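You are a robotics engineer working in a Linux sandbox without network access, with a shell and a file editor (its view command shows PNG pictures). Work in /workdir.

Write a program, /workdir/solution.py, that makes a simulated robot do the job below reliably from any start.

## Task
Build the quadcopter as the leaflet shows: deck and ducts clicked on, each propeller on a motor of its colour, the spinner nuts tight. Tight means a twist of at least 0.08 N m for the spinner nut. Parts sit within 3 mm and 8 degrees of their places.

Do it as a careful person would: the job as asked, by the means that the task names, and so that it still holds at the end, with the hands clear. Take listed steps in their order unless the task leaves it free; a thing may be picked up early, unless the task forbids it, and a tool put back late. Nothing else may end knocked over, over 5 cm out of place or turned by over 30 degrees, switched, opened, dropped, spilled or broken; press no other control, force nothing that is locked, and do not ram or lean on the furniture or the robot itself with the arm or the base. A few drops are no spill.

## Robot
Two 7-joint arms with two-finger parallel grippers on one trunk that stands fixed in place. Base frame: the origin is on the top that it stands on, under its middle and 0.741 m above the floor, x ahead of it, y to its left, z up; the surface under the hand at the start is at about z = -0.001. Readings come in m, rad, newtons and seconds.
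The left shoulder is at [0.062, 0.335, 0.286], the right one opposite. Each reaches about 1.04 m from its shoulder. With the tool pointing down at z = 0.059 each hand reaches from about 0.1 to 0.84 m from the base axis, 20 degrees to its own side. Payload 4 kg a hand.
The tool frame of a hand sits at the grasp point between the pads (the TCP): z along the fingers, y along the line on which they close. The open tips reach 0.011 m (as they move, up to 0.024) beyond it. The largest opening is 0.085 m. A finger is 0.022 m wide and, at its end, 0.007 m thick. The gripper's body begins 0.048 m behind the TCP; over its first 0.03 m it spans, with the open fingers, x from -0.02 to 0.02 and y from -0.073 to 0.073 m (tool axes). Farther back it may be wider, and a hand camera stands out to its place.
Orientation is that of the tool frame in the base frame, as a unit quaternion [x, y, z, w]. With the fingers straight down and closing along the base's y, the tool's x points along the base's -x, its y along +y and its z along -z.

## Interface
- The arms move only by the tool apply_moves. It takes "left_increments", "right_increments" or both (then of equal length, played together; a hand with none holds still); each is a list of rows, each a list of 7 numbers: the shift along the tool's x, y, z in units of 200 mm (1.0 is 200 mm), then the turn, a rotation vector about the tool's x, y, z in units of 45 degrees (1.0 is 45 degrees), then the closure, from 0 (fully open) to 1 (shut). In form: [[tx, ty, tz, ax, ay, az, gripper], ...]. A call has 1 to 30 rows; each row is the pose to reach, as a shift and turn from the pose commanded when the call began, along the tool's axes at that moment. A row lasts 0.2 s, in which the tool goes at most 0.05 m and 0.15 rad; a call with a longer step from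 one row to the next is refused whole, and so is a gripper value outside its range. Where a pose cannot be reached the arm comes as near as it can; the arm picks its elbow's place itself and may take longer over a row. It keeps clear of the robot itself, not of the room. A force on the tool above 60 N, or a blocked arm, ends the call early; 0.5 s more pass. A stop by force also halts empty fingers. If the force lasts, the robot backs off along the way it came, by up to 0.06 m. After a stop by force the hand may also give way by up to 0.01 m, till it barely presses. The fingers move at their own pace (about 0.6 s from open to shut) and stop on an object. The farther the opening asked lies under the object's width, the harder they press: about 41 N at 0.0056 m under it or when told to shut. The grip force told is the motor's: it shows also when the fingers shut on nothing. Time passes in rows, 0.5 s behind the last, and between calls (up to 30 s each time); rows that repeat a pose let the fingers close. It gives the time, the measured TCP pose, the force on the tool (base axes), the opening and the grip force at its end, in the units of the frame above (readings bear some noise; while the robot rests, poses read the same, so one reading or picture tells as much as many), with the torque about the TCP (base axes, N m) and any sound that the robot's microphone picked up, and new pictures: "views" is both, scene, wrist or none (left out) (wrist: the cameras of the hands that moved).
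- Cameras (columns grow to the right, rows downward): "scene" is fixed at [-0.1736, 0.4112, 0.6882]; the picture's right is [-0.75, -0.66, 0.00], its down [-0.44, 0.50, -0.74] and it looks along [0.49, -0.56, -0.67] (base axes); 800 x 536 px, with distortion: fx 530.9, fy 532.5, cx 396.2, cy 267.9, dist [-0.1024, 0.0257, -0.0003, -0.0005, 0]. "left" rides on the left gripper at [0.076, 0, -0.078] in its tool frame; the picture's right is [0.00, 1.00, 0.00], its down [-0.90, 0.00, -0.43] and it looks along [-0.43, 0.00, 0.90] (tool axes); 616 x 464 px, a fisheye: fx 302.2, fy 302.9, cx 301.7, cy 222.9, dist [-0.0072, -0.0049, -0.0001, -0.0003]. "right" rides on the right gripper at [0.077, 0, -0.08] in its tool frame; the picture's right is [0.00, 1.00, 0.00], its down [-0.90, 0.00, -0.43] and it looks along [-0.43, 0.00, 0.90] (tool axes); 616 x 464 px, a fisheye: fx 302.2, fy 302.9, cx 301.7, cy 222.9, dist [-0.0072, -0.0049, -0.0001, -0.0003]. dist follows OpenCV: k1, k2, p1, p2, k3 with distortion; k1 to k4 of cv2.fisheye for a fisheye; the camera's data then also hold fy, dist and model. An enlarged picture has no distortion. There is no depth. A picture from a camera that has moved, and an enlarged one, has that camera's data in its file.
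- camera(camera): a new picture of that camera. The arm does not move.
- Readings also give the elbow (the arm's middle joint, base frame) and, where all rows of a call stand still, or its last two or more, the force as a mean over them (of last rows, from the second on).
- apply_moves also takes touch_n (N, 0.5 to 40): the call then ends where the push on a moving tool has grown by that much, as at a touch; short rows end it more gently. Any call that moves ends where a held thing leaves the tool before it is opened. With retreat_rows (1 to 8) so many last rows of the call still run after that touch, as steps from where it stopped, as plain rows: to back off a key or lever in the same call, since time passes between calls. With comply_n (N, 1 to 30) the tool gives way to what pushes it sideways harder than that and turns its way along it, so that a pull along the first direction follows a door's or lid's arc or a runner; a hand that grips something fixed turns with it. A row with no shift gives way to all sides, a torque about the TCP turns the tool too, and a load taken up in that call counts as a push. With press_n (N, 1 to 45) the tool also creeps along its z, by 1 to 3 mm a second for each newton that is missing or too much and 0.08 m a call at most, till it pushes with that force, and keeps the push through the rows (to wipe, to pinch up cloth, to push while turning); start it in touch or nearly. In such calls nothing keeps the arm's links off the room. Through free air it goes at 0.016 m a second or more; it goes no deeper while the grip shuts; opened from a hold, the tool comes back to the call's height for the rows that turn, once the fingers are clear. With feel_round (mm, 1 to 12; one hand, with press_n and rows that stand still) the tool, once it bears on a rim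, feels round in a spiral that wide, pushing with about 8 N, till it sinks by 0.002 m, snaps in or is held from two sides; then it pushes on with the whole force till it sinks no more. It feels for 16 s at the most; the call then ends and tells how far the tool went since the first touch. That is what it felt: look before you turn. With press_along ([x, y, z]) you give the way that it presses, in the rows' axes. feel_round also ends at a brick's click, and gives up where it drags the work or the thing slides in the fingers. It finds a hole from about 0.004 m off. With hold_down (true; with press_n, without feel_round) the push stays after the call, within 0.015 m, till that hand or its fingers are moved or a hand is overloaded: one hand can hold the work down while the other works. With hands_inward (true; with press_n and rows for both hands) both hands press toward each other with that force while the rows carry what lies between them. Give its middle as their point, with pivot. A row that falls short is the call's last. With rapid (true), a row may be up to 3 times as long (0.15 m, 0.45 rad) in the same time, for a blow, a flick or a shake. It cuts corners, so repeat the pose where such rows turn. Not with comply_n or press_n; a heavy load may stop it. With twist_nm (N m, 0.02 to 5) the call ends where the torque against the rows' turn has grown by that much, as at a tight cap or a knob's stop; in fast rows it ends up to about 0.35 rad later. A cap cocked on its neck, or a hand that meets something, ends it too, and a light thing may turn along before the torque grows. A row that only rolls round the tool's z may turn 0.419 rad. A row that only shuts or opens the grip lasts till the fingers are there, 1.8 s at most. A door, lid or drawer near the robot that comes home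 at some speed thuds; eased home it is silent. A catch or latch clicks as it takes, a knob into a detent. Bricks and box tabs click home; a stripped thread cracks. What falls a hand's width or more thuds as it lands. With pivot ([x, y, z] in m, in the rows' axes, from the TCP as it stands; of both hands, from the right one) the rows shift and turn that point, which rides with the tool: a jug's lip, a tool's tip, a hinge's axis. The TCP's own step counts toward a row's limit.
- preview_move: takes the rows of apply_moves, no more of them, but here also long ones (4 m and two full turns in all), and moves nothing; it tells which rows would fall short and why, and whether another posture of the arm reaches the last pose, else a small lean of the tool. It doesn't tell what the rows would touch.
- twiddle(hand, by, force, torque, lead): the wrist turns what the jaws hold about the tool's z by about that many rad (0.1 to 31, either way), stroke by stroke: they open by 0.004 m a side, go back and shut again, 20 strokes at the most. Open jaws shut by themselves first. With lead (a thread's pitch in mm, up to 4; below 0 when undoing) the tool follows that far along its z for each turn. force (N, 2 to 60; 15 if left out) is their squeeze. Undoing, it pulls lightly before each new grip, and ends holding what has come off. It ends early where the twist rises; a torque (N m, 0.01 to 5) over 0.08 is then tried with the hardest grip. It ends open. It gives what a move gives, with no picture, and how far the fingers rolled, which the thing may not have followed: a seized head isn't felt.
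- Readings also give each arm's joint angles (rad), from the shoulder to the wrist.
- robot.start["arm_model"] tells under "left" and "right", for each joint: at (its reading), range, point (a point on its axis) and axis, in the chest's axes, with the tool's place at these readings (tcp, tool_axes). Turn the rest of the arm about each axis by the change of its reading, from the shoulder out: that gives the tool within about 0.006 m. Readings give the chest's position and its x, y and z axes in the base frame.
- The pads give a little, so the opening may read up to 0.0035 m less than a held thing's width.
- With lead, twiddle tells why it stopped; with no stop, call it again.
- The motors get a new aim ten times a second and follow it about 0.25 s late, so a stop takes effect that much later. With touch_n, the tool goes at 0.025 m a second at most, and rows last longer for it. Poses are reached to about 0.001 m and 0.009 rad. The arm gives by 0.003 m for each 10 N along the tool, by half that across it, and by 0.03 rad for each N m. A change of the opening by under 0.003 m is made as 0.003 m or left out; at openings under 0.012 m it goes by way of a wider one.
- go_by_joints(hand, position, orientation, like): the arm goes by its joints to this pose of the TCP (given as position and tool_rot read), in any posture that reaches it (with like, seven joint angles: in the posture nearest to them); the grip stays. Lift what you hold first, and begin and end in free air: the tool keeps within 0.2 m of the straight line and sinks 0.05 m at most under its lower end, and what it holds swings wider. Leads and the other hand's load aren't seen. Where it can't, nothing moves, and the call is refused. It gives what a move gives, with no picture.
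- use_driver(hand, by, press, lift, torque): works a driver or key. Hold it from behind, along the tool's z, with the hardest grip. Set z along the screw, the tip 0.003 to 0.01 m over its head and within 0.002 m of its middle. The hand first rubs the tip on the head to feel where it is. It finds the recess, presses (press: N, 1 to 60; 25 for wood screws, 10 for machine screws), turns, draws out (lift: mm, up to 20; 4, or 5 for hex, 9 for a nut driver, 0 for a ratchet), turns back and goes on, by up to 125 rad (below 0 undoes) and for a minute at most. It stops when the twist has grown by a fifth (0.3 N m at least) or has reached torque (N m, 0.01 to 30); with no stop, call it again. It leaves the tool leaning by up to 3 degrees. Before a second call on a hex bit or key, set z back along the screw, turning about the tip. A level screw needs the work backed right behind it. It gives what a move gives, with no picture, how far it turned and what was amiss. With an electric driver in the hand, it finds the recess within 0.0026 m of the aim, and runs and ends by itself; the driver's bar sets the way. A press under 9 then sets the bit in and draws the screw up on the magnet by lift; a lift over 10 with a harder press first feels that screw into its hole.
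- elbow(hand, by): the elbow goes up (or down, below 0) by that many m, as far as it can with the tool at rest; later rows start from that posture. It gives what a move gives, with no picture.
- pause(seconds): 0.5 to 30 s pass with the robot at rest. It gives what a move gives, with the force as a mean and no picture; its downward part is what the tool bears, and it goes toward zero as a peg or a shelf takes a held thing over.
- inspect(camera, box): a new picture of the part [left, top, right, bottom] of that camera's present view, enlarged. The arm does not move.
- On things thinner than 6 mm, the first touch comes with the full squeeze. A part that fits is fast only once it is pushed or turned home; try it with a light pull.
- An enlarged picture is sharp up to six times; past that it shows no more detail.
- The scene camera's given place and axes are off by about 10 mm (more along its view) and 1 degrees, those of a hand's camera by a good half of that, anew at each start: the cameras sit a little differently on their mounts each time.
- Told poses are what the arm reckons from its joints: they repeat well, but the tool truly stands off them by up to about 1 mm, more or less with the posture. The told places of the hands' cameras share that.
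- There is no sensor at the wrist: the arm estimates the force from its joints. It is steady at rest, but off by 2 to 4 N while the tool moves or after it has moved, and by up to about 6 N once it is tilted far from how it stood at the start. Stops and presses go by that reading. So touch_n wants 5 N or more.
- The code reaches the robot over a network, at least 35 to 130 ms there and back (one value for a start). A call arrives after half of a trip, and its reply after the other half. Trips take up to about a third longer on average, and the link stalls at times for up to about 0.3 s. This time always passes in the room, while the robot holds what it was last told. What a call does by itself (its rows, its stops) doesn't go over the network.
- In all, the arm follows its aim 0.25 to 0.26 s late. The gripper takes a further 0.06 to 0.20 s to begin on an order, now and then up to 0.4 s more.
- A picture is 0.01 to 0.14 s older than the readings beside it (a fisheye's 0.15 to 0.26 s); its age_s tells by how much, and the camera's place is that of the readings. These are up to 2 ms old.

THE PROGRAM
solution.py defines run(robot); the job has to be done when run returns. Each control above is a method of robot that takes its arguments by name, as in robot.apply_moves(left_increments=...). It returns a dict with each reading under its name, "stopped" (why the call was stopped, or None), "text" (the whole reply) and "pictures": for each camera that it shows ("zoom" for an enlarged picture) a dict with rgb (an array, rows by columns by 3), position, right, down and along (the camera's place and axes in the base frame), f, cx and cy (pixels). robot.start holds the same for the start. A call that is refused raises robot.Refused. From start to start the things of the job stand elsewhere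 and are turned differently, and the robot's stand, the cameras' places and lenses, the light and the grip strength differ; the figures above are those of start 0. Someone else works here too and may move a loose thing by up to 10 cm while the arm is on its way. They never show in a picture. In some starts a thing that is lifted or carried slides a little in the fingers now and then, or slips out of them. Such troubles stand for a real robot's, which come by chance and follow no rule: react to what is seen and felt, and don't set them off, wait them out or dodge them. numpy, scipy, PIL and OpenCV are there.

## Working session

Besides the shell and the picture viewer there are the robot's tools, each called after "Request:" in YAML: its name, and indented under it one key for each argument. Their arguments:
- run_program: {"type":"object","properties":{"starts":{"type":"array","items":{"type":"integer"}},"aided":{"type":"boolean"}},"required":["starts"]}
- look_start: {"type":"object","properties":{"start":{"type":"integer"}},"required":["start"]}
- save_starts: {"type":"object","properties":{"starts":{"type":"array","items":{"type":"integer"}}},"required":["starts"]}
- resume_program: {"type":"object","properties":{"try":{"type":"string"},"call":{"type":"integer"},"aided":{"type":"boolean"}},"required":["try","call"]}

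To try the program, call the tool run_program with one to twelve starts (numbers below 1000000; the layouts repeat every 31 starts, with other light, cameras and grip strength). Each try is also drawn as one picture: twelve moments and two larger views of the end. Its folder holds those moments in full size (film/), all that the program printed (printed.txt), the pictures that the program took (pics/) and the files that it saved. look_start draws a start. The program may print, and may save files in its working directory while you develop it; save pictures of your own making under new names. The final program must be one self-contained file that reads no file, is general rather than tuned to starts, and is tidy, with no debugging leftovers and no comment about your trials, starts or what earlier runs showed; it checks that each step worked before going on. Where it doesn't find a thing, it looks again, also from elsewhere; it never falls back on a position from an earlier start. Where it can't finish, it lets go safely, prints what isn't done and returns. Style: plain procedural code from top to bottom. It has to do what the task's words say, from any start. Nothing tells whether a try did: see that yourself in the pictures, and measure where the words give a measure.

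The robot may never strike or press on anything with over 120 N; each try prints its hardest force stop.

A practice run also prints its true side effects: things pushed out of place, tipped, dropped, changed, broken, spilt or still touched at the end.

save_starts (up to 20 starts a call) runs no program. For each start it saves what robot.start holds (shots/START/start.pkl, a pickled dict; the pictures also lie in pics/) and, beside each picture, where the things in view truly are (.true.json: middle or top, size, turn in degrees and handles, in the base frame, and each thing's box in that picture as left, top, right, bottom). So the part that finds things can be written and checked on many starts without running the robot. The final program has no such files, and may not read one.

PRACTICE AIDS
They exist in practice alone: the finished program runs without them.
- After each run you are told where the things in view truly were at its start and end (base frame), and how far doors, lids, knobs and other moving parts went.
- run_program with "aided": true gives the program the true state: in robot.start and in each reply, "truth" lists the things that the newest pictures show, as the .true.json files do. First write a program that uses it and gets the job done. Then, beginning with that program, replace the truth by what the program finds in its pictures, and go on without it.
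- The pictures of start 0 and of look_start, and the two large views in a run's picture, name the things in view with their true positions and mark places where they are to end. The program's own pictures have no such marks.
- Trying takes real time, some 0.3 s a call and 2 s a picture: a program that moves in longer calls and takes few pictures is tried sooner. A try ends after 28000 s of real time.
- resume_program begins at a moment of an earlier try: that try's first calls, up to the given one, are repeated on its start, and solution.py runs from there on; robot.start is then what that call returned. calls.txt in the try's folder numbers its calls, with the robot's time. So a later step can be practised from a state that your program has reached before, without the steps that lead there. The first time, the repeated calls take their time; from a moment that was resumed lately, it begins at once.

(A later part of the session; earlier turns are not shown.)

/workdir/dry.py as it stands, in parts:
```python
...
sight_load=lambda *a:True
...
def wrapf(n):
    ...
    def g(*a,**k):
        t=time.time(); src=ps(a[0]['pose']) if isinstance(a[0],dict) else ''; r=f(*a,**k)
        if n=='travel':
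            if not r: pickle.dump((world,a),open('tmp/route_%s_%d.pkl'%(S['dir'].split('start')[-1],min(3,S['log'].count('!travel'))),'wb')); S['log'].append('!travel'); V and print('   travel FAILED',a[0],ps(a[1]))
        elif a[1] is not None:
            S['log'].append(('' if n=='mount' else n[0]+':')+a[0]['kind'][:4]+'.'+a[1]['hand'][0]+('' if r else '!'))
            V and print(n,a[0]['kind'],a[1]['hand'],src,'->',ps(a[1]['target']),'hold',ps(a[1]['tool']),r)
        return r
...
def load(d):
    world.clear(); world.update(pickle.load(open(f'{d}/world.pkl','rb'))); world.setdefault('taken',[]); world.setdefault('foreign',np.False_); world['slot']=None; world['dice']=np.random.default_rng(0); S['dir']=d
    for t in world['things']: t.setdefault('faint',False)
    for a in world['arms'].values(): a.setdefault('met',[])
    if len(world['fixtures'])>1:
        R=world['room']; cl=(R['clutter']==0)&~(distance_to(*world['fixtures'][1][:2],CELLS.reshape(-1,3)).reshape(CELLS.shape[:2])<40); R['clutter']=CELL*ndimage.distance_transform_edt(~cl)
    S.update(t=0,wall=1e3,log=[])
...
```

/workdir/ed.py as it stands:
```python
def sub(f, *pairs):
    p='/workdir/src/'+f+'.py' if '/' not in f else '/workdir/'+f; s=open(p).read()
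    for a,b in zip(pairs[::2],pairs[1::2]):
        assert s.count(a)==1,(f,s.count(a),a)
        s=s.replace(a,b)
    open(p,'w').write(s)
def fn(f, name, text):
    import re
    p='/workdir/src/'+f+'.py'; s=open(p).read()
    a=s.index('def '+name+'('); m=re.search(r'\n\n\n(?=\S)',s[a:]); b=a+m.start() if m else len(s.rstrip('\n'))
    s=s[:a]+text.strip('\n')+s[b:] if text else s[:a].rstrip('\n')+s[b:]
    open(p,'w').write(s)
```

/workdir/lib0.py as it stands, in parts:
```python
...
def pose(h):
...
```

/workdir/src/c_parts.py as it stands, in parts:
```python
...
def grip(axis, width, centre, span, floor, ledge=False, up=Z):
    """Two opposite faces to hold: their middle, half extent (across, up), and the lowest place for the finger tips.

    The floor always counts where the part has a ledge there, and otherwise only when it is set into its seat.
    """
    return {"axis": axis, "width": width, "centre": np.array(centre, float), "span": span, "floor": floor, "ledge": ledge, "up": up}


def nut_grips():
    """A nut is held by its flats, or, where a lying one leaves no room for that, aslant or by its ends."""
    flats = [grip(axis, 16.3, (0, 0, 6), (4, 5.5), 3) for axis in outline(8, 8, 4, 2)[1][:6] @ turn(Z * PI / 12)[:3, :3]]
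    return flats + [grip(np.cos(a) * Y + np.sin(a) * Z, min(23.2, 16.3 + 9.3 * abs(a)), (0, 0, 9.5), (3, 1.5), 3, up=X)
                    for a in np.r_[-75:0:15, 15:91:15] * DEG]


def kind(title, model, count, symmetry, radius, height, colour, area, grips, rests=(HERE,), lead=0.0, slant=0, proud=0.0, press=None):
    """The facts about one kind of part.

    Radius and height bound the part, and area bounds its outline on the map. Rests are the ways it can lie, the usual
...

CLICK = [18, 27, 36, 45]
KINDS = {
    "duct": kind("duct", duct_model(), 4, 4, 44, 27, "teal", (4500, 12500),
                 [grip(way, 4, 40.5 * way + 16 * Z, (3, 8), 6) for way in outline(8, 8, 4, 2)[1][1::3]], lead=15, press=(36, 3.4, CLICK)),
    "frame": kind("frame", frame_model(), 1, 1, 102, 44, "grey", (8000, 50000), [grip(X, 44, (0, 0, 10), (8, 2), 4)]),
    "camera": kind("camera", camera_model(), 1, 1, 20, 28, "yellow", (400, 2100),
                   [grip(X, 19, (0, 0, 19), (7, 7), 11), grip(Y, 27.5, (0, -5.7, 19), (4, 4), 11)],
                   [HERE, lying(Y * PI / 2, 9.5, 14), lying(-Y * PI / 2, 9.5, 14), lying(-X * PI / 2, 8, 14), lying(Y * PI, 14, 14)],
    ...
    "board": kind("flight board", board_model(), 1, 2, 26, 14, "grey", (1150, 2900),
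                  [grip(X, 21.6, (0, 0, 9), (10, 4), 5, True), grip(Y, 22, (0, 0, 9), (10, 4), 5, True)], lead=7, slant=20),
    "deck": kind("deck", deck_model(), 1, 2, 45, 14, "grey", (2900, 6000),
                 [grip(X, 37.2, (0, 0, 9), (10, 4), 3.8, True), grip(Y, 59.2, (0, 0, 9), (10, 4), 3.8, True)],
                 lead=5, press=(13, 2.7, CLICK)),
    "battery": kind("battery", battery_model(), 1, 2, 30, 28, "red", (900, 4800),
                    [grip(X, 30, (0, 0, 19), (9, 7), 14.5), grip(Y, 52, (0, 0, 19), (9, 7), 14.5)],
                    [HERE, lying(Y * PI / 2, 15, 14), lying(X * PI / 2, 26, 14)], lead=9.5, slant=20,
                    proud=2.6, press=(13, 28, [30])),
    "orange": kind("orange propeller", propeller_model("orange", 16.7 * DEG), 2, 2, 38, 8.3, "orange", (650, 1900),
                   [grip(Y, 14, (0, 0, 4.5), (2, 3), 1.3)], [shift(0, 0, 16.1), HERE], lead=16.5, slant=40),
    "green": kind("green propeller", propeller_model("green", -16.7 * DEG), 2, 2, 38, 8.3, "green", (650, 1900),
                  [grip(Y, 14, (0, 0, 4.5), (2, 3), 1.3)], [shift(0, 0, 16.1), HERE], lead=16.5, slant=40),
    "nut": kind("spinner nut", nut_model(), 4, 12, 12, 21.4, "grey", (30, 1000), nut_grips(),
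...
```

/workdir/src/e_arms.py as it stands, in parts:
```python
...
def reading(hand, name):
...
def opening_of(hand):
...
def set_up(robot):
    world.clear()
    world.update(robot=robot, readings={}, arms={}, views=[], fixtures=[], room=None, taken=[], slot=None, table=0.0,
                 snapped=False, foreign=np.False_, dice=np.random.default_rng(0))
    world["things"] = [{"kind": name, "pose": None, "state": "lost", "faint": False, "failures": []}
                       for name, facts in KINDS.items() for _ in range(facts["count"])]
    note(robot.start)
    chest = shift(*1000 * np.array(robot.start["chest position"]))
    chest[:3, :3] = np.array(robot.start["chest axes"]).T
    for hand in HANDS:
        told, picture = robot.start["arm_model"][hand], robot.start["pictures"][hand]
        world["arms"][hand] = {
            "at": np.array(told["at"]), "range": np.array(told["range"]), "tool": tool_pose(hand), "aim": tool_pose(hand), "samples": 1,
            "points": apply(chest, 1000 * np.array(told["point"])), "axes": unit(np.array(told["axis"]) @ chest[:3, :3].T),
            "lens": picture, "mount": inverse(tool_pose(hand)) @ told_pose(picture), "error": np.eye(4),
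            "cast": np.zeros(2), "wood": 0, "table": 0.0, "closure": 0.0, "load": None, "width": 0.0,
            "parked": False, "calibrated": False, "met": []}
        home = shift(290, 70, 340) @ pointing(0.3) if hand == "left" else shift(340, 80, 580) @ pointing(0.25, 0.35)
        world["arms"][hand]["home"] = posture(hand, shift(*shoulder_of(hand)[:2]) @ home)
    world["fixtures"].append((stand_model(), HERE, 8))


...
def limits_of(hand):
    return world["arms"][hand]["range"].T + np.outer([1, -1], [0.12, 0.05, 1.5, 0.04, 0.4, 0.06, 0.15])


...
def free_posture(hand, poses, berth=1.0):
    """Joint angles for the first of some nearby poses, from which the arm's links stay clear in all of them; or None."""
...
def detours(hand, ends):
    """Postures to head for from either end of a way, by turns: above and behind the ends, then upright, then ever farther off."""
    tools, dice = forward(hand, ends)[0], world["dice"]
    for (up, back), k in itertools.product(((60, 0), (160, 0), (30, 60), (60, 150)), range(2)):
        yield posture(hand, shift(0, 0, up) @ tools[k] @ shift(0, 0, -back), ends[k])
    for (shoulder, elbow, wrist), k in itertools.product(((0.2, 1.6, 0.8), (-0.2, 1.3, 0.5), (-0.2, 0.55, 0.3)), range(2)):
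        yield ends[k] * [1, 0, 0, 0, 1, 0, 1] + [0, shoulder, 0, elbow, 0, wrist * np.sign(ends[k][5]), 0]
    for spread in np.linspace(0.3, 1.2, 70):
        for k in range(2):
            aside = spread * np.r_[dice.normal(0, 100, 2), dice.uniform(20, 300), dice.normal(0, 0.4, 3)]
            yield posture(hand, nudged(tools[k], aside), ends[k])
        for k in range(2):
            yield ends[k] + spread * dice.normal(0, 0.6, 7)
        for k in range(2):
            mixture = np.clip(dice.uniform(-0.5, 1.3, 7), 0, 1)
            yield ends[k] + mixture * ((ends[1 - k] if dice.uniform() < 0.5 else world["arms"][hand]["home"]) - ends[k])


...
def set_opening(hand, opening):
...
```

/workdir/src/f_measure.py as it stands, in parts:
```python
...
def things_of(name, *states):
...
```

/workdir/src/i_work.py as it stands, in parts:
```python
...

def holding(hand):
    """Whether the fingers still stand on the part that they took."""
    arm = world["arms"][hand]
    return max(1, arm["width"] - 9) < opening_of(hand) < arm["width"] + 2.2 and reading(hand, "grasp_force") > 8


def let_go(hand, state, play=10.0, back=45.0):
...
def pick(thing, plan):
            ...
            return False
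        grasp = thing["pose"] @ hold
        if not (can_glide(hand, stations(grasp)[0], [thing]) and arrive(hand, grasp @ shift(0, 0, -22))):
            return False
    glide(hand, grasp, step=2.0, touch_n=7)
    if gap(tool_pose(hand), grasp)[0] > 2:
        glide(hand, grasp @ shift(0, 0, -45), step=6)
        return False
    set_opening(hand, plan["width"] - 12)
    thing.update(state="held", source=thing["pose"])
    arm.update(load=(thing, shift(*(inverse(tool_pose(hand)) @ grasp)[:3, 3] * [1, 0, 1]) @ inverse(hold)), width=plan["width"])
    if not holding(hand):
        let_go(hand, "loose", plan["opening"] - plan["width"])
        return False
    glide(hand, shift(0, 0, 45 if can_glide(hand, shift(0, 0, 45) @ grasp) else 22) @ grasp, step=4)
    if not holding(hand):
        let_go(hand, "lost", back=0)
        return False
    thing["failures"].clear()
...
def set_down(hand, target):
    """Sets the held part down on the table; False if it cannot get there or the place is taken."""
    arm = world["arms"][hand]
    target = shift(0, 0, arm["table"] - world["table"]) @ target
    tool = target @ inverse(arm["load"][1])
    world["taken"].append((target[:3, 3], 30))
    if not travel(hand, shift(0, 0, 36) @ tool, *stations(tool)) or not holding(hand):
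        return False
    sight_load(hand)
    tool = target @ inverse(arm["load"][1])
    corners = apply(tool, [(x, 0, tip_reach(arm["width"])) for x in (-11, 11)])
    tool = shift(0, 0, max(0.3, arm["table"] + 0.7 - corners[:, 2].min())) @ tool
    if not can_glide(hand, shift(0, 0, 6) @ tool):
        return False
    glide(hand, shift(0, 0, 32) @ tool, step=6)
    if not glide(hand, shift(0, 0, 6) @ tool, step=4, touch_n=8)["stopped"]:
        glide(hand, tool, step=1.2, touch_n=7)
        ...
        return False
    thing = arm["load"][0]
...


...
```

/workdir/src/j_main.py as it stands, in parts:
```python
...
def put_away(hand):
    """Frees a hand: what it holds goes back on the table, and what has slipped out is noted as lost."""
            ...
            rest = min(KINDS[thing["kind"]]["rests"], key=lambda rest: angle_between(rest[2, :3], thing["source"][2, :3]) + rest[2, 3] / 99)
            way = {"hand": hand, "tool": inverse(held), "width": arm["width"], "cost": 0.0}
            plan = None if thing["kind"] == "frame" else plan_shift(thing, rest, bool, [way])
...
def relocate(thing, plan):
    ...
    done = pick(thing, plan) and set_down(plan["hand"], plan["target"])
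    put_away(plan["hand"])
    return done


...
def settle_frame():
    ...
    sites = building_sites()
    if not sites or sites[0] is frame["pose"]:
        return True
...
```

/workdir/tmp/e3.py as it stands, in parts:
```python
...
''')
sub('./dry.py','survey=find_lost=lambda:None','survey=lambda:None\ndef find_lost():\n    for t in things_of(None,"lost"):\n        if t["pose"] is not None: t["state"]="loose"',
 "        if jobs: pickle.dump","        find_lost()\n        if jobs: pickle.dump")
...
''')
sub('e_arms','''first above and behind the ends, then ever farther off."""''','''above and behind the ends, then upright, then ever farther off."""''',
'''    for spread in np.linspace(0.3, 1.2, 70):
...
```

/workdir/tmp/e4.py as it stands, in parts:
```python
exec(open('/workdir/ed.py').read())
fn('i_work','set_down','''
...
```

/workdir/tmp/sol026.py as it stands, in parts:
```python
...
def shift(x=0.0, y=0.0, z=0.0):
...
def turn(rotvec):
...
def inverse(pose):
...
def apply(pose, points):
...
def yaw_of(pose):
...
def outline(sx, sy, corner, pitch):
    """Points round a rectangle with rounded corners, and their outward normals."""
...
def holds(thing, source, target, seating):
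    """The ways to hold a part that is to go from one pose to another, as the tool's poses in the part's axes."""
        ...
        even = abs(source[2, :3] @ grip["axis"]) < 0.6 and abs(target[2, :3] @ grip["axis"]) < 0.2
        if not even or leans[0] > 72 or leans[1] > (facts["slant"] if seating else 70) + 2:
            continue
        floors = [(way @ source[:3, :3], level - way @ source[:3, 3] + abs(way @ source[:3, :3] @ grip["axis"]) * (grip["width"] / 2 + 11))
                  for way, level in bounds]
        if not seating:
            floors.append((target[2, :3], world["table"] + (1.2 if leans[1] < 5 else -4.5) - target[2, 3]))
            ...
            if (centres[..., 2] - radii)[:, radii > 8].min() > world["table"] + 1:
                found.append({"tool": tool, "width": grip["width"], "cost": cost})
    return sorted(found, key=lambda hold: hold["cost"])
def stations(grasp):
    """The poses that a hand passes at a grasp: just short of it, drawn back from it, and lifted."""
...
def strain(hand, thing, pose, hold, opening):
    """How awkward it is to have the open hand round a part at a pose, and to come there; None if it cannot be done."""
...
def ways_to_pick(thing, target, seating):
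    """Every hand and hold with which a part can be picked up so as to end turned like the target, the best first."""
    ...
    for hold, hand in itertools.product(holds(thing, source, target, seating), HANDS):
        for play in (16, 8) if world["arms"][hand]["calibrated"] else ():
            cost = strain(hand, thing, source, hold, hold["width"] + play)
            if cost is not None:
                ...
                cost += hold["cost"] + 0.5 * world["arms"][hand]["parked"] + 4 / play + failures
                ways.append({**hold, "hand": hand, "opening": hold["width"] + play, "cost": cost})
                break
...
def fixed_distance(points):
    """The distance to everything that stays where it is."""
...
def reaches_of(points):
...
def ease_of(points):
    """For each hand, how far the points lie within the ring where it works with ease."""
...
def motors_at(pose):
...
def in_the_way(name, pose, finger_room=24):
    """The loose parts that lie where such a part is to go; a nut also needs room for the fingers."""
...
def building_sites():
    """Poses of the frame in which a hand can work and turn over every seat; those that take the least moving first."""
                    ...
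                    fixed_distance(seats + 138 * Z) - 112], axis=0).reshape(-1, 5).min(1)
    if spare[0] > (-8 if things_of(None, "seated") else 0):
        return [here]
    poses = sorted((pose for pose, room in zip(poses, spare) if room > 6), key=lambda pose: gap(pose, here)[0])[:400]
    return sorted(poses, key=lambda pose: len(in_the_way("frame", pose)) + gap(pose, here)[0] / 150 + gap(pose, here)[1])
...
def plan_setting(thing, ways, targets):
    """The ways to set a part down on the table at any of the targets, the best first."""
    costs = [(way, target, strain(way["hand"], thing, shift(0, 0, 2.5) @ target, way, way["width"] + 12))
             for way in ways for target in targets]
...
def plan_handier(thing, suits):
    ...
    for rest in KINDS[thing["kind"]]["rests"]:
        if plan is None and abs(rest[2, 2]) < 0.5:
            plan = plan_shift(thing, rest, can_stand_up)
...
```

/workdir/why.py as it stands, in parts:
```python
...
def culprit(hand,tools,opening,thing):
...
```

```bash
cd /workdir && cat > tmp/e5.py <<'EOF'
exec(open('/workdir/ed.py').read())
sub('e_arms','''above and behind the ends, then upright, then ever farther off."""''','''first above and behind the ends, then ever farther off."""''',
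'''    for (shoulder, elbow, wrist), k in itertools.product(((0.2, 1.6, 0.8), (-0.2, 1.3, 0.5), (-0.2, 0.55, 0.3)), range(2)):
        yield ends[k] * [1, 0, 0, 0, 1, 0, 1] + [0, shoulder, 0, elbow, 0, wrist * np.sign(ends[k][5]), 0]
''','','[0.12, 0.05, 1.5, 0.04, 0.4, 0.06, 0.15]','[0.95, 0.05, 1.5, 0.04, 0.4, 0.06, 0.15]')
sub('c_parts','''    return {"axis": axis, "width": width, "centre": np.array(centre, float), "span": span, "floor": floor, "ledge": ledge, "up": up}
''','''    return {"axis": axis, "width": width, "centre": np.array(centre, float), "span": span, "floor": floor, "ledge": ledge,
            "up": up, "slack": 0.0}


def aslant(main, length, most=75):
    """Grips at an angle to a main one. They need a wider opening, and serve only to carry a part to a better place."""
    return [{**main, "axis": apply(turn(Z * a), main["axis"]), "slack": main["width"] * (np.cos(a) - 1) + length * abs(np.sin(a))}
            for a in np.r_[-most:0:15, 15:most + 1:15] * DEG]


def box_grips(sx, sy, *faces):
    return [grip(X, sx, *faces), grip(Y, sy, *faces), *aslant(grip(X, sx, *faces), sy)]
''',
'''grip(Y, 27.5, (0, -5.7, 19), (4, 4), 11)],''','''grip(Y, 27.5, (0, -5.7, 19), (4, 4), 11),
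                    *aslant(grip(X, 19, (0, -4, 19), (6, 6), 11), 30)],''',
'[grip(X, 21.6, (0, 0, 9), (10, 4), 5, True), grip(Y, 22, (0, 0, 9), (10, 4), 5, True)]','box_grips(21.6, 22, (0, 0, 9), (10, 4), 5, True)',
'''[grip(X, 37.2, (0, 0, 9), (10, 4), 3.8, True), grip(Y, 59.2, (0, 0, 9), (10, 4), 3.8, True)],
                 lead=5''','box_grips(37.2, 59.2, (0, 0, 9), (10, 4), 3.8, True), lead=5',
'[grip(X, 30, (0, 0, 19), (9, 7), 14.5), grip(Y, 52, (0, 0, 19), (9, 7), 14.5)]','box_grips(30, 52, (0, 0, 19), (9, 7), 14.5)',
'(3, 8), 6) for way in outline(8, 8, 4, 2)[1][1::3]]','(3, 8), 6, True) for way in outline(8, 8, 4, 2)[1]]',
'''"orange", (650, 1900),
                   [grip(Y, 14, (0, 0, 4.5), (2, 3), 1.3)]''','''"orange", (650, 1900),
                   [HUB, *aslant(HUB, 60, 30)]''',
'''"green", (650, 1900),
                  [grip(Y, 14, (0, 0, 4.5), (2, 3), 1.3)]''','''"green", (650, 1900),
                  [HUB, *aslant(HUB, 60, 30)]''',
'CLICK = [','HUB = grip(Y, 14, (0, 0, 4.5), (2, 3), 1.3)\nCLICK = [')
sub('h_plan','''else 70) + 2:
            continue
''','''else 70) + 2:
            continue
        if grip["slack"] and (seating or min(source[2, 2], target[2, 2]) < 0.99):
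            continue
''','''                found.append({"tool": tool, "width": grip["width"], "cost": cost})''',
'''                found.append({"tool": tool, "width": grip["width"], "slack": grip["slack"], "cost": cost + 3 * grip["slack"] ** 0.3})''',
'''        for play in (16, 8) if world["arms"][hand]["calibrated"] else ():
            cost = strain(hand, thing, source, hold, hold["width"] + play)''','''        for play in (16, 8) if world["arms"][hand]["calibrated"] and not (hold["slack"] and len(ways) > 9) else ():
            opening = min(85, hold["width"] + hold["slack"] + play)
            cost = strain(hand, thing, source, hold, opening)''','"opening": hold["width"] + play,','"opening": opening,',
'way, way["width"] + 12))','way, min(85, way["width"] + way["slack"] + 12)))')
sub('j_main','"width": arm["width"], "cost": 0.0}','"width": arm["width"], "slack": 0.0, "cost": 0.0}')
sub('i_work','''    return max(1, arm["width"] - 9) < opening_of(hand) <''','''    return max(1, 85.5 * (1 - arm["closure"]) + 3 * (arm["closure"] < 1)) < opening_of(hand) <''',
'''set_opening(hand, plan["width"] - 12)''','''set_opening(hand, KINDS[thing["kind"]]["grips"][0]["width"] - 12)''',
'''@ inverse(hold)), width=plan["width"])''','''@ inverse(hold)), aslant=plan["slack"] > 0,
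               width=plan["width"] + np.clip(opening_of(hand) + 1 - plan["width"], 0, plan["slack"]))''',
'''    sight_load(hand)
    tool = target @''','''    if not arm["aslant"]:
        sight_load(hand)
    tool = target @''')
fn('i_work','holding','''
def holding(hand):
    """Whether the fingers still stand on the part that they took."""
    arm = world["arms"][hand]
    return 86.5 - 85.5 * arm["closure"] < opening_of(hand) < arm["width"] + 2.2 and reading(hand, "grasp_force") > 8
''')
sub('./dry.py',"+'.'+a[1]['hand'][0]+","+('~' if a[1]['slack'] else '.')+a[1]['hand'][0]+")
EOF
python3 tmp/e5.py; export OMP_NUM_THREADS=1 OPENBLAS_NUM_THREADS=1; (timeout 550 python3 dry.py runs/017_start5 runs/020_start16 runs/020_start12 runs/025_start19| cut -c1-400 &  timeout 550 python3 -u dry.py runs/017_start7 -v | cut -c1-170; wait)
```

```text
7_start5   MISSING [('nut', [[63.0, -403.0]])] cpu 41 robot 1380 wall 3 r:fram.l r:came.l r:deck~r nut moves 5
_start16   ok  cpu 48 robot 1595 wall 6 r:fram.l r:came~r r:deck.r nut moves 6
_start12   ok  cpu 50 robot 1692 wall 2 r:came.r r:duct.r r:gree~r r:oran~r r:gree~r nut moves 7
_start19   ok  cpu 46 robot 1586 wall 6 r:deck.r !travel r:nut.r! !travel r:nut.l! s:SLIDE nut moves 8
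mount camera right [ 190.36 -631.55   -1.5 ] yaw 83.1 tilt 0.0 -> [  0.  -51.3  12.3] yaw 0.0 tilt 0.0 hold [ 0.    0.27 37.23] yaw 90.0 tilt 170.0 True
relocate board right [ 157.54 -437.12   -1.54] yaw 43.9 tilt 0.0 -> [ 430.   -190.     -1.39] yaw 103.9 tilt 0.0 hold [  0.   -10.65  31.81] yaw -90.0 tilt 150.0 True
mount board right [ 430.   -190.     -1.46] yaw 103.9 tilt 0.0 -> [ 0.   4.  16.2] yaw 180.0 tilt 0.0 hold [ 0.   -0.   29.49] yaw -90.0 tilt 180.0 True
relocate deck right [  96.24 -518.5    -1.45] yaw 44.7 tilt 0.0 -> [ 385.   -220.     -1.39] yaw 104.7 tilt 0.0 hold [ 0.   -6.34 29.61] yaw -90.0 tilt 160.0 True
mount deck right [ 385.   -220.     -1.46] yaw 104.7 tilt 0.0 -> [ 0.   4.  38.1] yaw 180.0 tilt 0.0 hold [ 0. -0. 27.] yaw -90.0 tilt 180.0 True
mount battery right [  52.75 -654.49   -1.47] yaw 162.3 tilt 0.1 -> [ 0.   4.  40.6] yaw 0.0 tilt 0.0 hold [ 0.   -0.   38.54] yaw 90.0 tilt 180.0 True
mount duct right [ 489.77 -288.2    -1.39] yaw 8.5 tilt 0.1 -> [68. 50. 12.] yaw 180.0 tilt 0.0 hold [-10.48  39.12  30.65] yaw 15.0 tilt 180.0 True
mount duct right [ 355.42 -344.35   -1.47] yaw 70.2 tilt 0.1 -> [-68.  50.  12.] yaw 90.0 tilt 0.0 hold [ 39.12 -10.48  30.65] yaw -105.0 tilt 180.0 True
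relocate duct left [ 221.31 -324.09   -1.5 ] yaw 35.6 tilt 0.0 -> [ 475.   -220.     -1.39] yaw 65.6 tilt 0.0 hold [39.12 10.48 30.65] yaw -75.0 tilt 180.0 True
mount duct right [ 475.   -220.     -1.32] yaw 65.6 tilt 0.0 -> [ 68. -50.  12.] yaw 180.0 tilt 0.0 hold [-28.64 -28.64  30.65] yaw -45.0 tilt 180.0 True
mount orange right [ 237.24 -723.61   14.62] yaw 88.2 tilt 0.0 -> [68.  50.  27.6] yaw 90.0 tilt 0.0 hold [ 0.    0.   26.03] yaw 180.0 tilt 180.0 True
mount green right [ 279.48 -724.95   14.62] yaw 88.3 tilt 0.0 -> [-68.   50.   27.6] yaw 90.0 tilt 0.0 hold [ 0.    0.   26.03] yaw 180.0 tilt 180.0 True
mount orange right [ 362.34 -726.29   14.65] yaw 88.4 tilt 0.0 -> [-68.  -50.   27.6] yaw 90.0 tilt 0.0 hold [ 0.06  0.   28.54] yaw 0.0 tilt 160.0 True
mount green right [ 321.67 -726.15   14.62] yaw 88.4 tilt 0.0 -> [ 68.  -50.   27.6] yaw -90.0 tilt 0.0 hold [ 0.    0.   26.03] yaw 180.0 tilt 180.0 True
relocate nut right [ 411.33 -579.93    6.68] yaw -130.3 tilt 90.0 -> [ 430.   -250.     -1.39] yaw 79.7 tilt 0.0 hold [-20.18  -0.    17.54] yaw 0.0 tilt 120.0 True
mount nut right [ 430.   -250.     -1.46] yaw 79.7 tilt 0.0 -> [68. 50. 36.] yaw -90.0 tilt 0.0 hold [ 0.   -0.   27.88] yaw -60.0 tilt 180.0 True
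relocate nut right [ 145.27 -727.06    6.69] yaw -76.3 tilt 90.0 -> [ 419.53 -252.19    6.76] yaw 11.8 tilt 90.0 hold [-18.28  -0.     6.  ] yaw 0.0 tilt 90.0 True
relocate nut right [ 419.53 -252.19    6.69] yaw 11.8 tilt 90.0 -> [ 430.   -235.     -1.39] yaw 71.8 tilt 0.0 hold [-20.18  -0.    17.54] yaw 0.0 tilt 120.0 True
mount nut right [ 430.   -235.     -1.46] yaw 71.8 tilt 0.0 -> [-68.  50.  36.] yaw 30.0 tilt 0.0 hold [ 0.   -0.   27.88] yaw -60.0 tilt 180.0 True
relocate nut right [ 145.57 -726.57    6.68] yaw -76.5 tilt 90.0 -> [ 107.85 -647.04    6.76] yaw -48.1 tilt 90.0 hold [-18.28  -0.     6.  ] yaw 0.0 tilt 90.0 True
relocate nut right [ 107.85 -647.04    6.69] yaw -48.1 tilt 90.0 -> [ 419.53 -252.21    6.76] yaw 11.9 tilt 90.0 hold [-18.28  -0.     6.  ] yaw 0.0 tilt 90.0 True
relocate nut right [ 419.53 -252.21    6.69] yaw 11.9 tilt 90.0 -> [ 422.04 -242.15    6.76] yaw 41.9 tilt 90.0 hold [-18.28  -0.     6.  ] yaw 0.0 tilt 90.0 True
relocate nut right [ 422.04 -242.15    6.69] yaw 41.9 tilt 90.0 -> [ 419.53 -237.21    6.76] yaw 11.9 tilt 90.0 hold [-18.28  -0.     6.  ] yaw 0.0 tilt 90.0 True
relocate nut right [ 419.53 -237.21    6.69] yaw 11.9 tilt 90.0 -> [ 422.04 -242.15    6.76] yaw 41.9 tilt 90.0 hold [-18.28  -0.     6.  ] yaw 0.0 tilt 90.0 True
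relocate nut right [ 422.04 -242.15    6.69] yaw 41.9 tilt 90.0 -> [ 419.53 -237.21    6.76] yaw 11.9 tilt 90.0 hold [-18.28  -0.     6.  ] yaw 0.0 tilt 90.0 True
relocate nut right [ 419.53 -237.21    6.69] yaw 11.9 tilt 90.0 -> [ 422.04 -242.15    6.76] yaw 41.9 tilt 90.0 hold [-18.28  -0.     6.  ] yaw 0.0 tilt 90.0 True
relocate nut right [ 422.04 -242.15    6.69] yaw 41.9 tilt 90.0 -> [ 419.53 -237.21    6.76] yaw 11.9 tilt 90.0 hold [-18.28  -0.     6.  ] yaw 0.0 tilt 90.0 True
relocate nut right [ 419.53 -237.21    6.69] yaw 11.9 tilt 90.0 -> [ 422.04 -242.15    6.76] yaw 41.9 tilt 90.0 hold [-18.28  -0.     6.  ] yaw 0.0 tilt 90.0 True
relocate nut right [ 422.04 -242.15    6.69] yaw 41.9 tilt 90.0 -> [ 419.53 -237.21    6.76] yaw 11.9 tilt 90.0 hold [-18.28  -0.     6.  ] yaw 0.0 tilt 90.0 True
relocate nut right [ 419.53 -237.21    6.69] yaw 11.9 tilt 90.0 -> [ 422.04 -242.15    6.76] yaw 41.9 tilt 90.0 hold [-18.28  -0.     6.  ] yaw 0.0 tilt 90.0 True
relocate nut right [ 422.04 -242.15    6.69] yaw 41.9 tilt 90.0 -> [ 419.53 -237.21    6.76] yaw 11.9 tilt 90.0 hold [-18.28  -0.     6.  ] yaw 0.0 tilt 90.0 True
relocate nut right [ 419.53 -237.21    6.69] yaw 11.9 tilt 90.0 -> [ 422.04 -242.15    6.76] yaw 41.9 tilt 90.0 hold [-18.28  -0.     6.  ] yaw 0.0 tilt 90.0 True
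relocate nut right [ 422.04 -242.15    6.69] yaw 41.9 tilt 90.0 -> [ 419.53 -237.21    6.76] yaw 11.9 tilt 90.0 hold [-18.28  -0.     6.  ] yaw 0.0 tilt 90.0 True
relocate nut right [ 419.53 -237.21    6.69] yaw 11.9 tilt 90.0 -> [ 422.04 -242.15    6.76] yaw 41.9 tilt 90.0 hold [-18.28  -0.     6.  ] yaw 0.0 tilt 90.0 True
relocate nut right [ 422.04 -242.15    6.69] yaw 41.9 tilt 90.0 -> [ 419.53 -237.21    6.76] yaw 11.9 tilt 90.0 hold [-18.28  -0.     6.  ] yaw 0.0 tilt 90.0 True
relocate nut right [ 419.53 -237.21    6.69] yaw 11.9 tilt 90.0 -> [ 422.04 -242.15    6.76] yaw 41.9 tilt 90.0 hold [-18.28  -0.     6.  ] yaw 0.0 tilt 90.0 True
relocate nut right [ 422.04 -242.15    6.69] yaw 41.9 tilt 90.0 -> [ 419.53 -237.21    6.76] yaw 11.9 tilt 90.0 hold [-18.28  -0.     6.  ] yaw 0.0 tilt 90.0 True
relocate nut right [ 419.53 -237.21    6.69] yaw 11.9 tilt 90.0 -> [ 422.04 -242.15    6.76] yaw 41.9 tilt 90.0 hold [-18.28  -0.     6.  ] yaw 0.0 tilt 90.0 True
relocate nut right [ 422.04 -242.15    6.69] yaw 41.9 tilt 90.0 -> [ 419.53 -237.21    6.76] yaw 11.9 tilt 90.0 hold [-18.28  -0.     6.  ] yaw 0.0 tilt 90.0 True
relocate nut right [ 419.53 -237.21    6.69] yaw 11.9 tilt 90.0 -> [ 422.04 -242.15    6.76] yaw 41.9 tilt 90.0 hold [-18.28  -0.     6.  ] yaw 0.0 tilt 90.0 True
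relocate nut right [ 422.04 -242.15    6.69] yaw 41.9 tilt 90.0 -> [ 419.53 -237.21    6.76] yaw 11.9 tilt 90.0 hold [-18.28  -0.     6.  ] yaw 0.0 tilt 90.0 True
relocate nut right [ 419.53 -237.21    6.69] yaw 11.9 tilt 90.0 -> [ 422.04 -242.15    6.76] yaw 41.9 tilt 90.0 hold [-18.28  -0.     6.  ] yaw 0.0 tilt 90.0 True
relocate nut right [ 422.04 -242.15    6.69] yaw 41.9 tilt 90.0 -> [ 419.53 -237.21    6.76] yaw 11.9 tilt 90.0 hold [-18.28  -0.     6.  ] yaw 0.0 tilt 90.0 True
relocate nut right [ 419.53 -237.21    6.69] yaw 11.9 tilt 90.0 -> [ 422.04 -242.15    6.76] yaw 41.9 tilt 90.0 hold [-18.28  -0.     6.  ] yaw 0.0 tilt 90.0 True
relocate nut right [ 422.04 -242.15    6.69] yaw 41.9 tilt 90.0 -> [ 419.53 -237.21    6.76] yaw 11.9 tilt 90.0 hold [-18.28  -0.     6.  ] yaw 0.0 tilt 90.0 True
relocate nut right [ 419.53 -237.21    6.69] yaw 11.9 tilt 90.0 -> [ 422.04 -242.15    6.76] yaw 41.9 tilt 90.0 hold [-18.28  -0.     6.  ] yaw 0.0 tilt 90.0 True
relocate nut right [ 422.04 -242.15    6.69] yaw 41.9 tilt 90.0 -> [ 419.53 -237.21    6.76] yaw 11.9 tilt 90.0 hold [-18.28  -0.     6.  ] yaw 0.0 tilt 90.0 True
relocate nut right [ 419.53 -237.21    6.69] yaw 11.9 tilt 90.0 -> [ 422.04 -242.15    6.76] yaw 41.9 tilt 90.0 hold [-18.28  -0.     6.  ] yaw 0.0 tilt 90.0 True
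relocate nut right [ 422.04 -242.15    6.69] yaw 41.9 tilt 90.0 -> [ 419.53 -237.21    6.76] yaw 11.9 tilt 90.0 hold [-18.28  -0.     6.  ] yaw 0.0 tilt 90.0 True
```

```bash
cd /workdir && cat > tmp/q.py <<'EOF'
import sys; sys.argv=['x']; exec(open('/workdir/why.py').read())
load('runs/017_start7'); fr=things_of('frame')[0]; print(ps(fr['pose']),[t['kind'] for t in things_of(None,'lost')])
for t in things_of(None): print(t['kind'],t['state'],None if t['pose'] is None else t['pose'][:3,3].round())
M=motors_at(fr['pose']); print(M,reaches_of(M),ease_of(M))
EOF
python3 tmp/q.py
```

```text
[ 271.76 -512.65   -1.63] yaw -96.6 tilt 0.1 []
duct loose [ 221. -324.   -2.]
duct loose [ 355. -344.   -1.]
duct loose [ 258. -198.   -1.]
duct loose [ 490. -288.   -1.]
frame loose [ 272. -513.   -2.]
camera loose [ 190. -632.   -2.]
board loose [ 158. -437.   -2.]
deck loose [  96. -518.   -1.]
battery loose [  53. -654.   -1.]
orange loose [ 237. -724.   15.]
orange loose [ 362. -726.   15.]
green loose [ 279. -725.   15.]
green loose [ 322. -726.   15.]
nut loose [ 457. -841.    7.]
nut loose [ 145. -727.    7.]
nut loose [ 146. -727.    7.]
nut loose [ 411. -580.    7.]
[[ 313.57 -585.96   -1.56]
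 [ 329.27 -450.87   -1.56]
 [ 229.94 -439.33   -1.69]
 [ 214.24 -574.42   -1.69]] [[950.25 825.84 787.71 917.31]
 [360.01 294.87 201.78 288.75]] [[-250.25 -125.84  -87.71 -217.31]
 [  82.01   16.87  -76.22   10.75]]
```

```bash
cd /workdir && cat >> tmp/q.py <<'EOF'
world['site']=fr['pose']; sites=building_sites(); print(len(sites)); ways=ways_to_pick(fr,fr['pose'],False); print([(w['hand'],ps(w['tool'])) for w in ways])
for s in sites[:5]: print(ps(s),[t['kind'] for t in in_the_way('frame',s)])
for h in holds(fr,fr['pose'],fr['pose'],False)[:12]:
    g=fr['pose']@h['tool']; print('  ',ps(h['tool']),[(hd[0],free_posture(hd,stations(g)) is not None) for hd in HANDS],culprit('right',[stations(g)[0]@shift(0,0,-b) for b in range(0,45,3)],h['width']+8,fr))
EOF
python3 tmp/q.py | tail -n +25
```

```text
0
[('right', '[ 0.    2.67 25.15] yaw 90.0 tilt 170.0'), ('right', '[ 0.   -0.   23.89] yaw 90.0 tilt 180.0'), ('right', '[ 0.    2.67 25.15] yaw -90.0 tilt 170.0'), ('right', '[ 0.   -0.   23.89] yaw -90.0 tilt 180.0'), ('right', '[ 0.    5.62 26.14] yaw 90.0 tilt 160.0'), ('right', '[ 0.    5.62 26.14] yaw -90.0 tilt 160.0'), ('right', '[ 0.    5.94 26.1 ] yaw 90.0 tilt 150.0'), ('right', '[ 0.    5.94 26.1 ] yaw -90.0 tilt 150.0'), ('right', '[ 0.    7.53 25.47] yaw -90.0 tilt 140.0'), ('right', '[ 0.    7.53 25.47] yaw 90.0 tilt 140.0')]
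   [ 0.   -0.   23.89] yaw -90.0 tilt 180.0 [('l', False), ('r', True)] table 5.8 [ 10. -32.  20.   1.]
   [ 0.   -0.   23.89] yaw 90.0 tilt 180.0 [('l', False), ('r', True)] table 5.8 [-10.  32.  20.   1.]
   [ 0.    2.67 25.55] yaw -90.0 tilt 170.0 [('l', False), ('r', True)] table 6.1 [-10. -32.  20.   1.]
   [ 0.    2.67 25.55] yaw 90.0 tilt 170.0 [('l', False), ('r', True)] table 6.1 [10. 32. 20.  1.]
   [ 0.   -2.67 25.55] yaw -90.0 tilt 170.0 [('l', False), ('r', False)] table 6.0 [ 10. -32.  20.   1.]
   [ 0.   -2.67 25.55] yaw 90.0 tilt 170.0 [('l', False), ('r', False)] table 6.0 [-10.  32.  20.   1.]
   [ 0.    5.62 26.14] yaw -90.0 tilt 160.0 [('l', False), ('r', True)] table 5.9 [-10. -32.  20.   1.]
   [ 0.    5.62 26.14] yaw 90.0 tilt 160.0 [('l', False), ('r', True)] table 5.9 [10. 32. 20.  1.]
   [ 0.   -5.62 26.14] yaw -90.0 tilt 160.0 [('l', False), ('r', False)] table 5.8 [ 10. -32.  20.   1.]
   [ 0.   -5.62 26.14] yaw 90.0 tilt 160.0 [('l', False), ('r', False)] table 5.8 [-10.  32.  20.   1.]
   [ 0.    5.94 26.5 ] yaw -90.0 tilt 150.0 [('l', False), ('r', True)] table 6.1 [-10. -32.  20.   1.]
   [ 0.    5.94 26.5 ] yaw 90.0 tilt 150.0 [('l', False), ('r', True)] table 6.1 [10. 32. 20.  1.]
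```

```bash
cd /workdir && cat > tmp/q.py <<'EOF'
import sys; sys.argv=['x']; exec(open('/workdir/why.py').read())
for d in open('worlds.txt').read().split():
    load(d); here=things_of('frame')[0]['pose']
    poses = [here] + [shift(x, y, world["table"]) @ turn(Z * (yaw_of(here) + k * PI / 8))
                      for x in range(100, 520, 20) for y in range(-800, 200, 20) for k in range(-4, 4)]
    seats = np.vstack([np.vstack([motors_at(pose), pose[:3, 3]]) for pose in poses])
    T=np.array([ease_of(seats).max(0), reaches_of(seats).min(0) - 180, fixed_distance(seats + 8 * Z) - 44,fixed_distance(seats + 138 * Z) - 112]).reshape(4,-1,5).min(2)
    sp=T.min(0); k=sp.argmax(); R=world['room']
    print(d[-7:],[a['calibrated'] for a in world['arms'].values()],'here',T[:,0].round(),'n',(sp>6).sum(),'best',poses[k][:2,3],T[:,k].round(),'room',round(R['back']),round(R['right']),round(yaw_of(R['axes'])/DEG))
EOF
python3 tmp/q.py
```

```text
_start0 [True, True] here [105.  28.  34.  40.] n 674 best [320. -40.] [142. 125.  91.  88.] room 724 -567 12
_start1 [True, True] here [55. 32. 36. 41.] n 432 best [300. -60.] [124.  97.  79.  75.] room 712 -486 -9
_start2 [True, True] here [116. 108.  38.  42.] n 726 best [320.  20.] [158. 140. 112.  98.] room 744 -453 3
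_start3 [True, True] here [135. 180.  -2.  25.] n 689 best [320.  60.] [146. 113.  94.  89.] room 741 -463 12
_start4 [True, True] here [ 31. 129.   5.   1.] n 126 best [ 340. -220.] [57. 43. 49. 42.] room 707 -795 6
_start5 [True, True] here [-27.  28.   4.  27.] n 356 best [ 300. -120.] [106.  74.  66.  63.] room 722 -565 -12
_start6 [True, True] here [ 81. -19.  54.  55.] n 801 best [ 340. -140.] [ 95.  95. 106. 102.] room 719 -666 14
_start7 [True, True] here [-76.  22.  52.  49.] n 0 best [ 340. -380.] [ 4. 33.  8.  4.] room 734 -820 -7
_start8 [True, True] here [155. 194.   8.   4.] n 492 best [300.  60.] [128.  98.  78.  74.] room 711 -453 13
_start9 [True, True] here [50. 67. 45. 45.] n 601 best [ 340. -120.] [93. 96. 93. 90.] room 727 -647 8
start10 [True, True] here [117. 121.  21.  33.] n 674 best [320.   0.] [142. 157.  88.  83.] room 714 -514 10
start11 [True, True] here [-1. 48. -2. -2.] n 297 best [ 340. -180.] [64. 65. 60. 55.] room 733 -643 -6
start12 [False, True] here [  5. 103.  -7. -45.] n 0 best [ 360. -260.] [-13.  85.   2.  -3.] room 743 -557 -8
start13 [True, True] here [145. 191.  38.  34.] n 979 best [340. -20.] [153. 156.  97.  94.] room 747 -458 5
start14 [True, True] here [185. 208.  23.  20.] n 707 best [300.  80.] [117.  85.  97.  83.] room 726 -442 10
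start15 [True, True] here [163. 181.  38.  35.] n 588 best [320.  40.] [135. 126.  81.  78.] room 715 -442 8
start16 [True, True] here [ 57. -42.  22.  35.] n 640 best [ 320. -100.] [115.  90.  94.  84.] room 715 -601 9
start17 [True, True] here [-36.  62.   9.  28.] n 199 best [ 340. -220.] [52. 45. 60. 55.] room 732 -732 0
start18 [True, True] here [122. 176.   5.   1.] n 723 best [320.  20.] [158. 140. 105.  98.] room 737 -461 5
start19 [True, True] here [63. 24.  8. 28.] n 643 best [300. -60.] [120.  97.  95.  83.] room 706 -571 13
start20 [True, True] here [70. 46. 14. 30.] n 779 best [320. -40.] [146. 125. 113. 100.] room 754 -469 -4
```

```bash
cd /workdir && cat > tmp/e6.py <<'EOF'
exec(open('/workdir/ed.py').read())
sub('h_plan','''    if spare[0] > (-8 if things_of(None, "seated") else 0):
''','''    least = min(6, spare.max() - 10)
    if spare[0] > least - (14 if things_of(None, "seated") else 6):
''','if room > 6), key','if room > least), key',
'''        if plan is None and abs(rest[2, 2]) < 0.5:''','''        if plan is None and abs(rest[2, 2]) < 0.5 and thing["moves"] < 4:''')
sub('j_main','if not sites or sites[0] is','if sites[0] is','''    put_away(plan["hand"])
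    return done''','''    put_away(plan["hand"])
    thing["moves"] += done
    return done''')
sub('e_arms','"failures": []}','"failures": [], "moves": 0}')
sub('./dry.py',"t.setdefault('faint',False)","t.setdefault('faint',False); t.setdefault('moves',0)")
EOF
python3 tmp/e6.py; python3 why.py 5_nut 400 | grep -v "('l', False), ('r', False)" | sort -k15 | awk '{print}' | cut -c1-140 | head -50
```

```text
 ways False []
 ways True []
[  62.68 -403.33    1.67] yaw 177.1 tilt 90.0
[ 320.   -260.     -7.68] yaw -97.1 tilt 0.0 [ 68. -50.  36.] [ 262.   -321.32   28.32]
   [-16.89  11.88   6.32] yaw 39.0 tilt 78.6 [('l', True), ('r', False)] base -73.6 [-41.   0. -93.  20.]
   [-16.89  10.65   3.35] yaw 36.0 tilt 67.5 [('l', True), ('r', False)] base -72.2 [  0.  18. -58.  20.]
   [-16.89  11.88  12.68] yaw -141.0 tilt 101.4 [('l', True), ('r', False)] base -59.4 [  0.  45. -77.  15.]
   [-14.21  13.11   1.93] yaw -153.4 tilt 64.3 [('l', True), ('r', False)] base -72.1 [  0. -18. -58.  20.]
   [-16.89  10.65   3.35] yaw -144.0 tilt 67.5 [('l', True), ('r', False)] base -72.2 [  0. -18. -58.  20.]
   [-16.89  11.88  12.68] yaw 39.0 tilt 101.4 [('l', True), ('r', False)] base -59.4 [  0. -45. -77.  15.]
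   [-16.96  -6.19  20.22] yaw -22.8 tilt 131.6 [('l', False), ('r', True)] fix0 -3.9 [  5. -21.  23.   1.]
   [-17.07  -0.    17.31] yaw -180.0 tilt 140.0 [('l', False), ('r', True)] base -7.7 [  7.  37. -27.   8.]
   [-14.31   3.96  24.29] yaw -171.5 tilt 146.8 [('l', False), ('r', True)] base -12.8 [  7.  38. -27.   8.]
   [-17.02   3.22  21.53] yaw -167.7 tilt 137.7 [('l', False), ('r', True)] base -17.0 [  7.  38. -27.   8.]
   [-14.26   7.62  22.69] yaw -163.9 tilt 138.6 [('l', True), ('r', True)] base -27.0 [  7.  40. -27.   8.]
   [-14.21  10.71  -1.21] yaw -157.8 tilt 52.2 [('l', True), ('r', False)] base -60.3 [  7. -41. -27.   8.]
   [-14.21  10.71  20.21] yaw -157.8 tilt 127.8 [('l', True), ('r', True)] base -42.9 [  8.  45. -38.   8.]
   [-16.96   6.19  20.22] yaw -157.2 tilt 131.6 [('l', True), ('r', False)] base -30.9 [  8.  45. -38.   8.]
   [-14.21  13.11  17.07] yaw -153.4 tilt 115.7 [('l', True), ('r', False)] base -60.7 [  8.  50. -49.   8.]
   [-16.89  10.65  15.65] yaw -144.0 tilt 112.5 [('l', True), ('r', False)] base -60.7 [  8.  50. -49.   8.]
   [-14.26   7.62  -3.69] yaw -163.9 tilt 41.4 [('l', True), ('r', False)] base -59.1 [  8. -50. -48.   8.]
   [-18.3    8.74  14.55] yaw 45.9 tilt 108.7 [('l', True), ('r', False)] base -60.7 [  8. -50. -49.   8.]
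   [-18.3    7.14  16.64] yaw -139.9 tilt 117.0 [('l', True), ('r', False)] base -52.9 [  9.  55. -60.   8.]
   [-16.96   6.19  -1.22] yaw -157.2 tilt 48.4 [('l', True), ('r', False)] base -61.6 [  9. -55. -59.   8.]
   [-14.21  14.63  13.42] yaw -150.9 tilt 103.0 [('l', True), ('r', False)] base -59.3 [ -7.  41. -27.   8.]
   [-17.07  -0.    17.31] yaw 0.0 tilt 140.0 [('l', False), ('r', True)] base -7.7 [ -7. -37. -27.   8.]
   [-17.02   3.22  21.53] yaw 12.3 tilt 137.7 [('l', False), ('r', True)] base -17.0 [ -7. -38. -27.   8.]
   [-18.3    8.74  14.55] yaw -134.1 tilt 108.7 [('l', True), ('r', False)] base -60.7 [ -8.  50. -49.   8.]
   [-16.96   6.19  20.22] yaw 22.8 tilt 131.6 [('l', True), ('r', False)] base -30.9 [ -8. -45. -38.   8.]
   [-16.89  10.65  15.65] yaw 36.0 tilt 112.5 [('l', True), ('r', False)] base -60.7 [ -8. -50. -49.   8.]
   [-16.96   6.19  -1.22] yaw 22.8 tilt 48.4 [('l', True), ('r', False)] base -61.6 [ -9.  55. -59.   8.]
   [-18.3    7.14  16.64] yaw 40.1 tilt 117.0 [('l', True), ('r', False)] base -52.9 [ -9. -55. -60.   8.]
   [-14.34  -0.    18.98] yaw -180.0 tilt 150.0 [('l', False), ('r', True)] fix0 -4.7 [-5. 18. 23.  1.]
   [-14.31  -3.96  24.29] yaw 171.5 tilt 146.8 [('l', False), ('r', True)] fix0 -4.8 [-5. 19. 23.  1.]
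   [-17.02  -3.22  21.53] yaw 167.7 tilt 137.7 [('l', False), ('r', True)] fix0 -4.8 [-5. 19. 23.  1.]
   [-16.96  -6.19  20.22] yaw 157.2 tilt 131.6 [('l', False), ('r', True)] fix0 -3.9 [-5. 21. 23.  1.]
   [-16.89  11.88   6.32] yaw -141.0 tilt 78.6 [('l', True), ('r', False)] base -69.0 [ 81.   0. -98.  22.]
   [-17.02  -3.22  21.53] yaw -12.3 tilt 137.7 [('l', False), ('r', True)] fix1 -5.4 [ 81.   0. -98.  22.]
   [-14.21  15.14   9.5 ] yaw -150.0 tilt 90.0 [('l', True), ('r', False)] base -73.3 [  0.  18. -58.  20.]
   [-16.89  12.3    9.5 ] yaw -140.0 tilt 90.0 [('l', True), ('r', False)] base -73.5 [  0.  18. -58.  20.]
   [-16.89  12.3    9.5 ] yaw 40.0 tilt 90.0 [('l', True), ('r', False)] base -73.5 [  0. -18. -58.  20.]
   [-18.38  -5.08  18.3 ] yaw -30.8 tilt 123.8 [('l', False), ('r', True)] fix0 -4.1 [  0. -21.  23.   1.]
   [-16.89   8.7    0.8 ] yaw 30.7 tilt 57.2 [('l', True), ('r', False)] base -60.4 [  7.  41. -27.   8.]
   [-18.38   5.08  18.3 ] yaw -149.2 tilt 123.8 [('l', True), ('r', False)] base -36.0 [  8.  50. -48.   8.]
   [-16.89   8.7   18.2 ] yaw -149.3 tilt 122.8 [('l', True), ('r', False)] base -47.4 [  8.  50. -49.   8.]
   [-16.89   8.7    0.8 ] yaw -149.3 tilt 57.2 [('l', True), ('r', False)] base -60.4 [ -7. -41. -27.   8.]
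   [-18.38   5.08  18.3 ] yaw 30.8 tilt 123.8 [('l', True), ('r', False)] base -36.0 [ -8. -50. -48.   8.]
   [-16.89   8.7   18.2 ] yaw 30.7 tilt 122.8 [('l', True), ('r', False)] base -47.4 [ -8. -50. -49.   8.]
   [-18.38  -5.08  18.3 ] yaw 149.2 tilt 123.8 [('l', False), ('r', True)] fix0 -4.1 [ 0. 21. 23.  1.]
```

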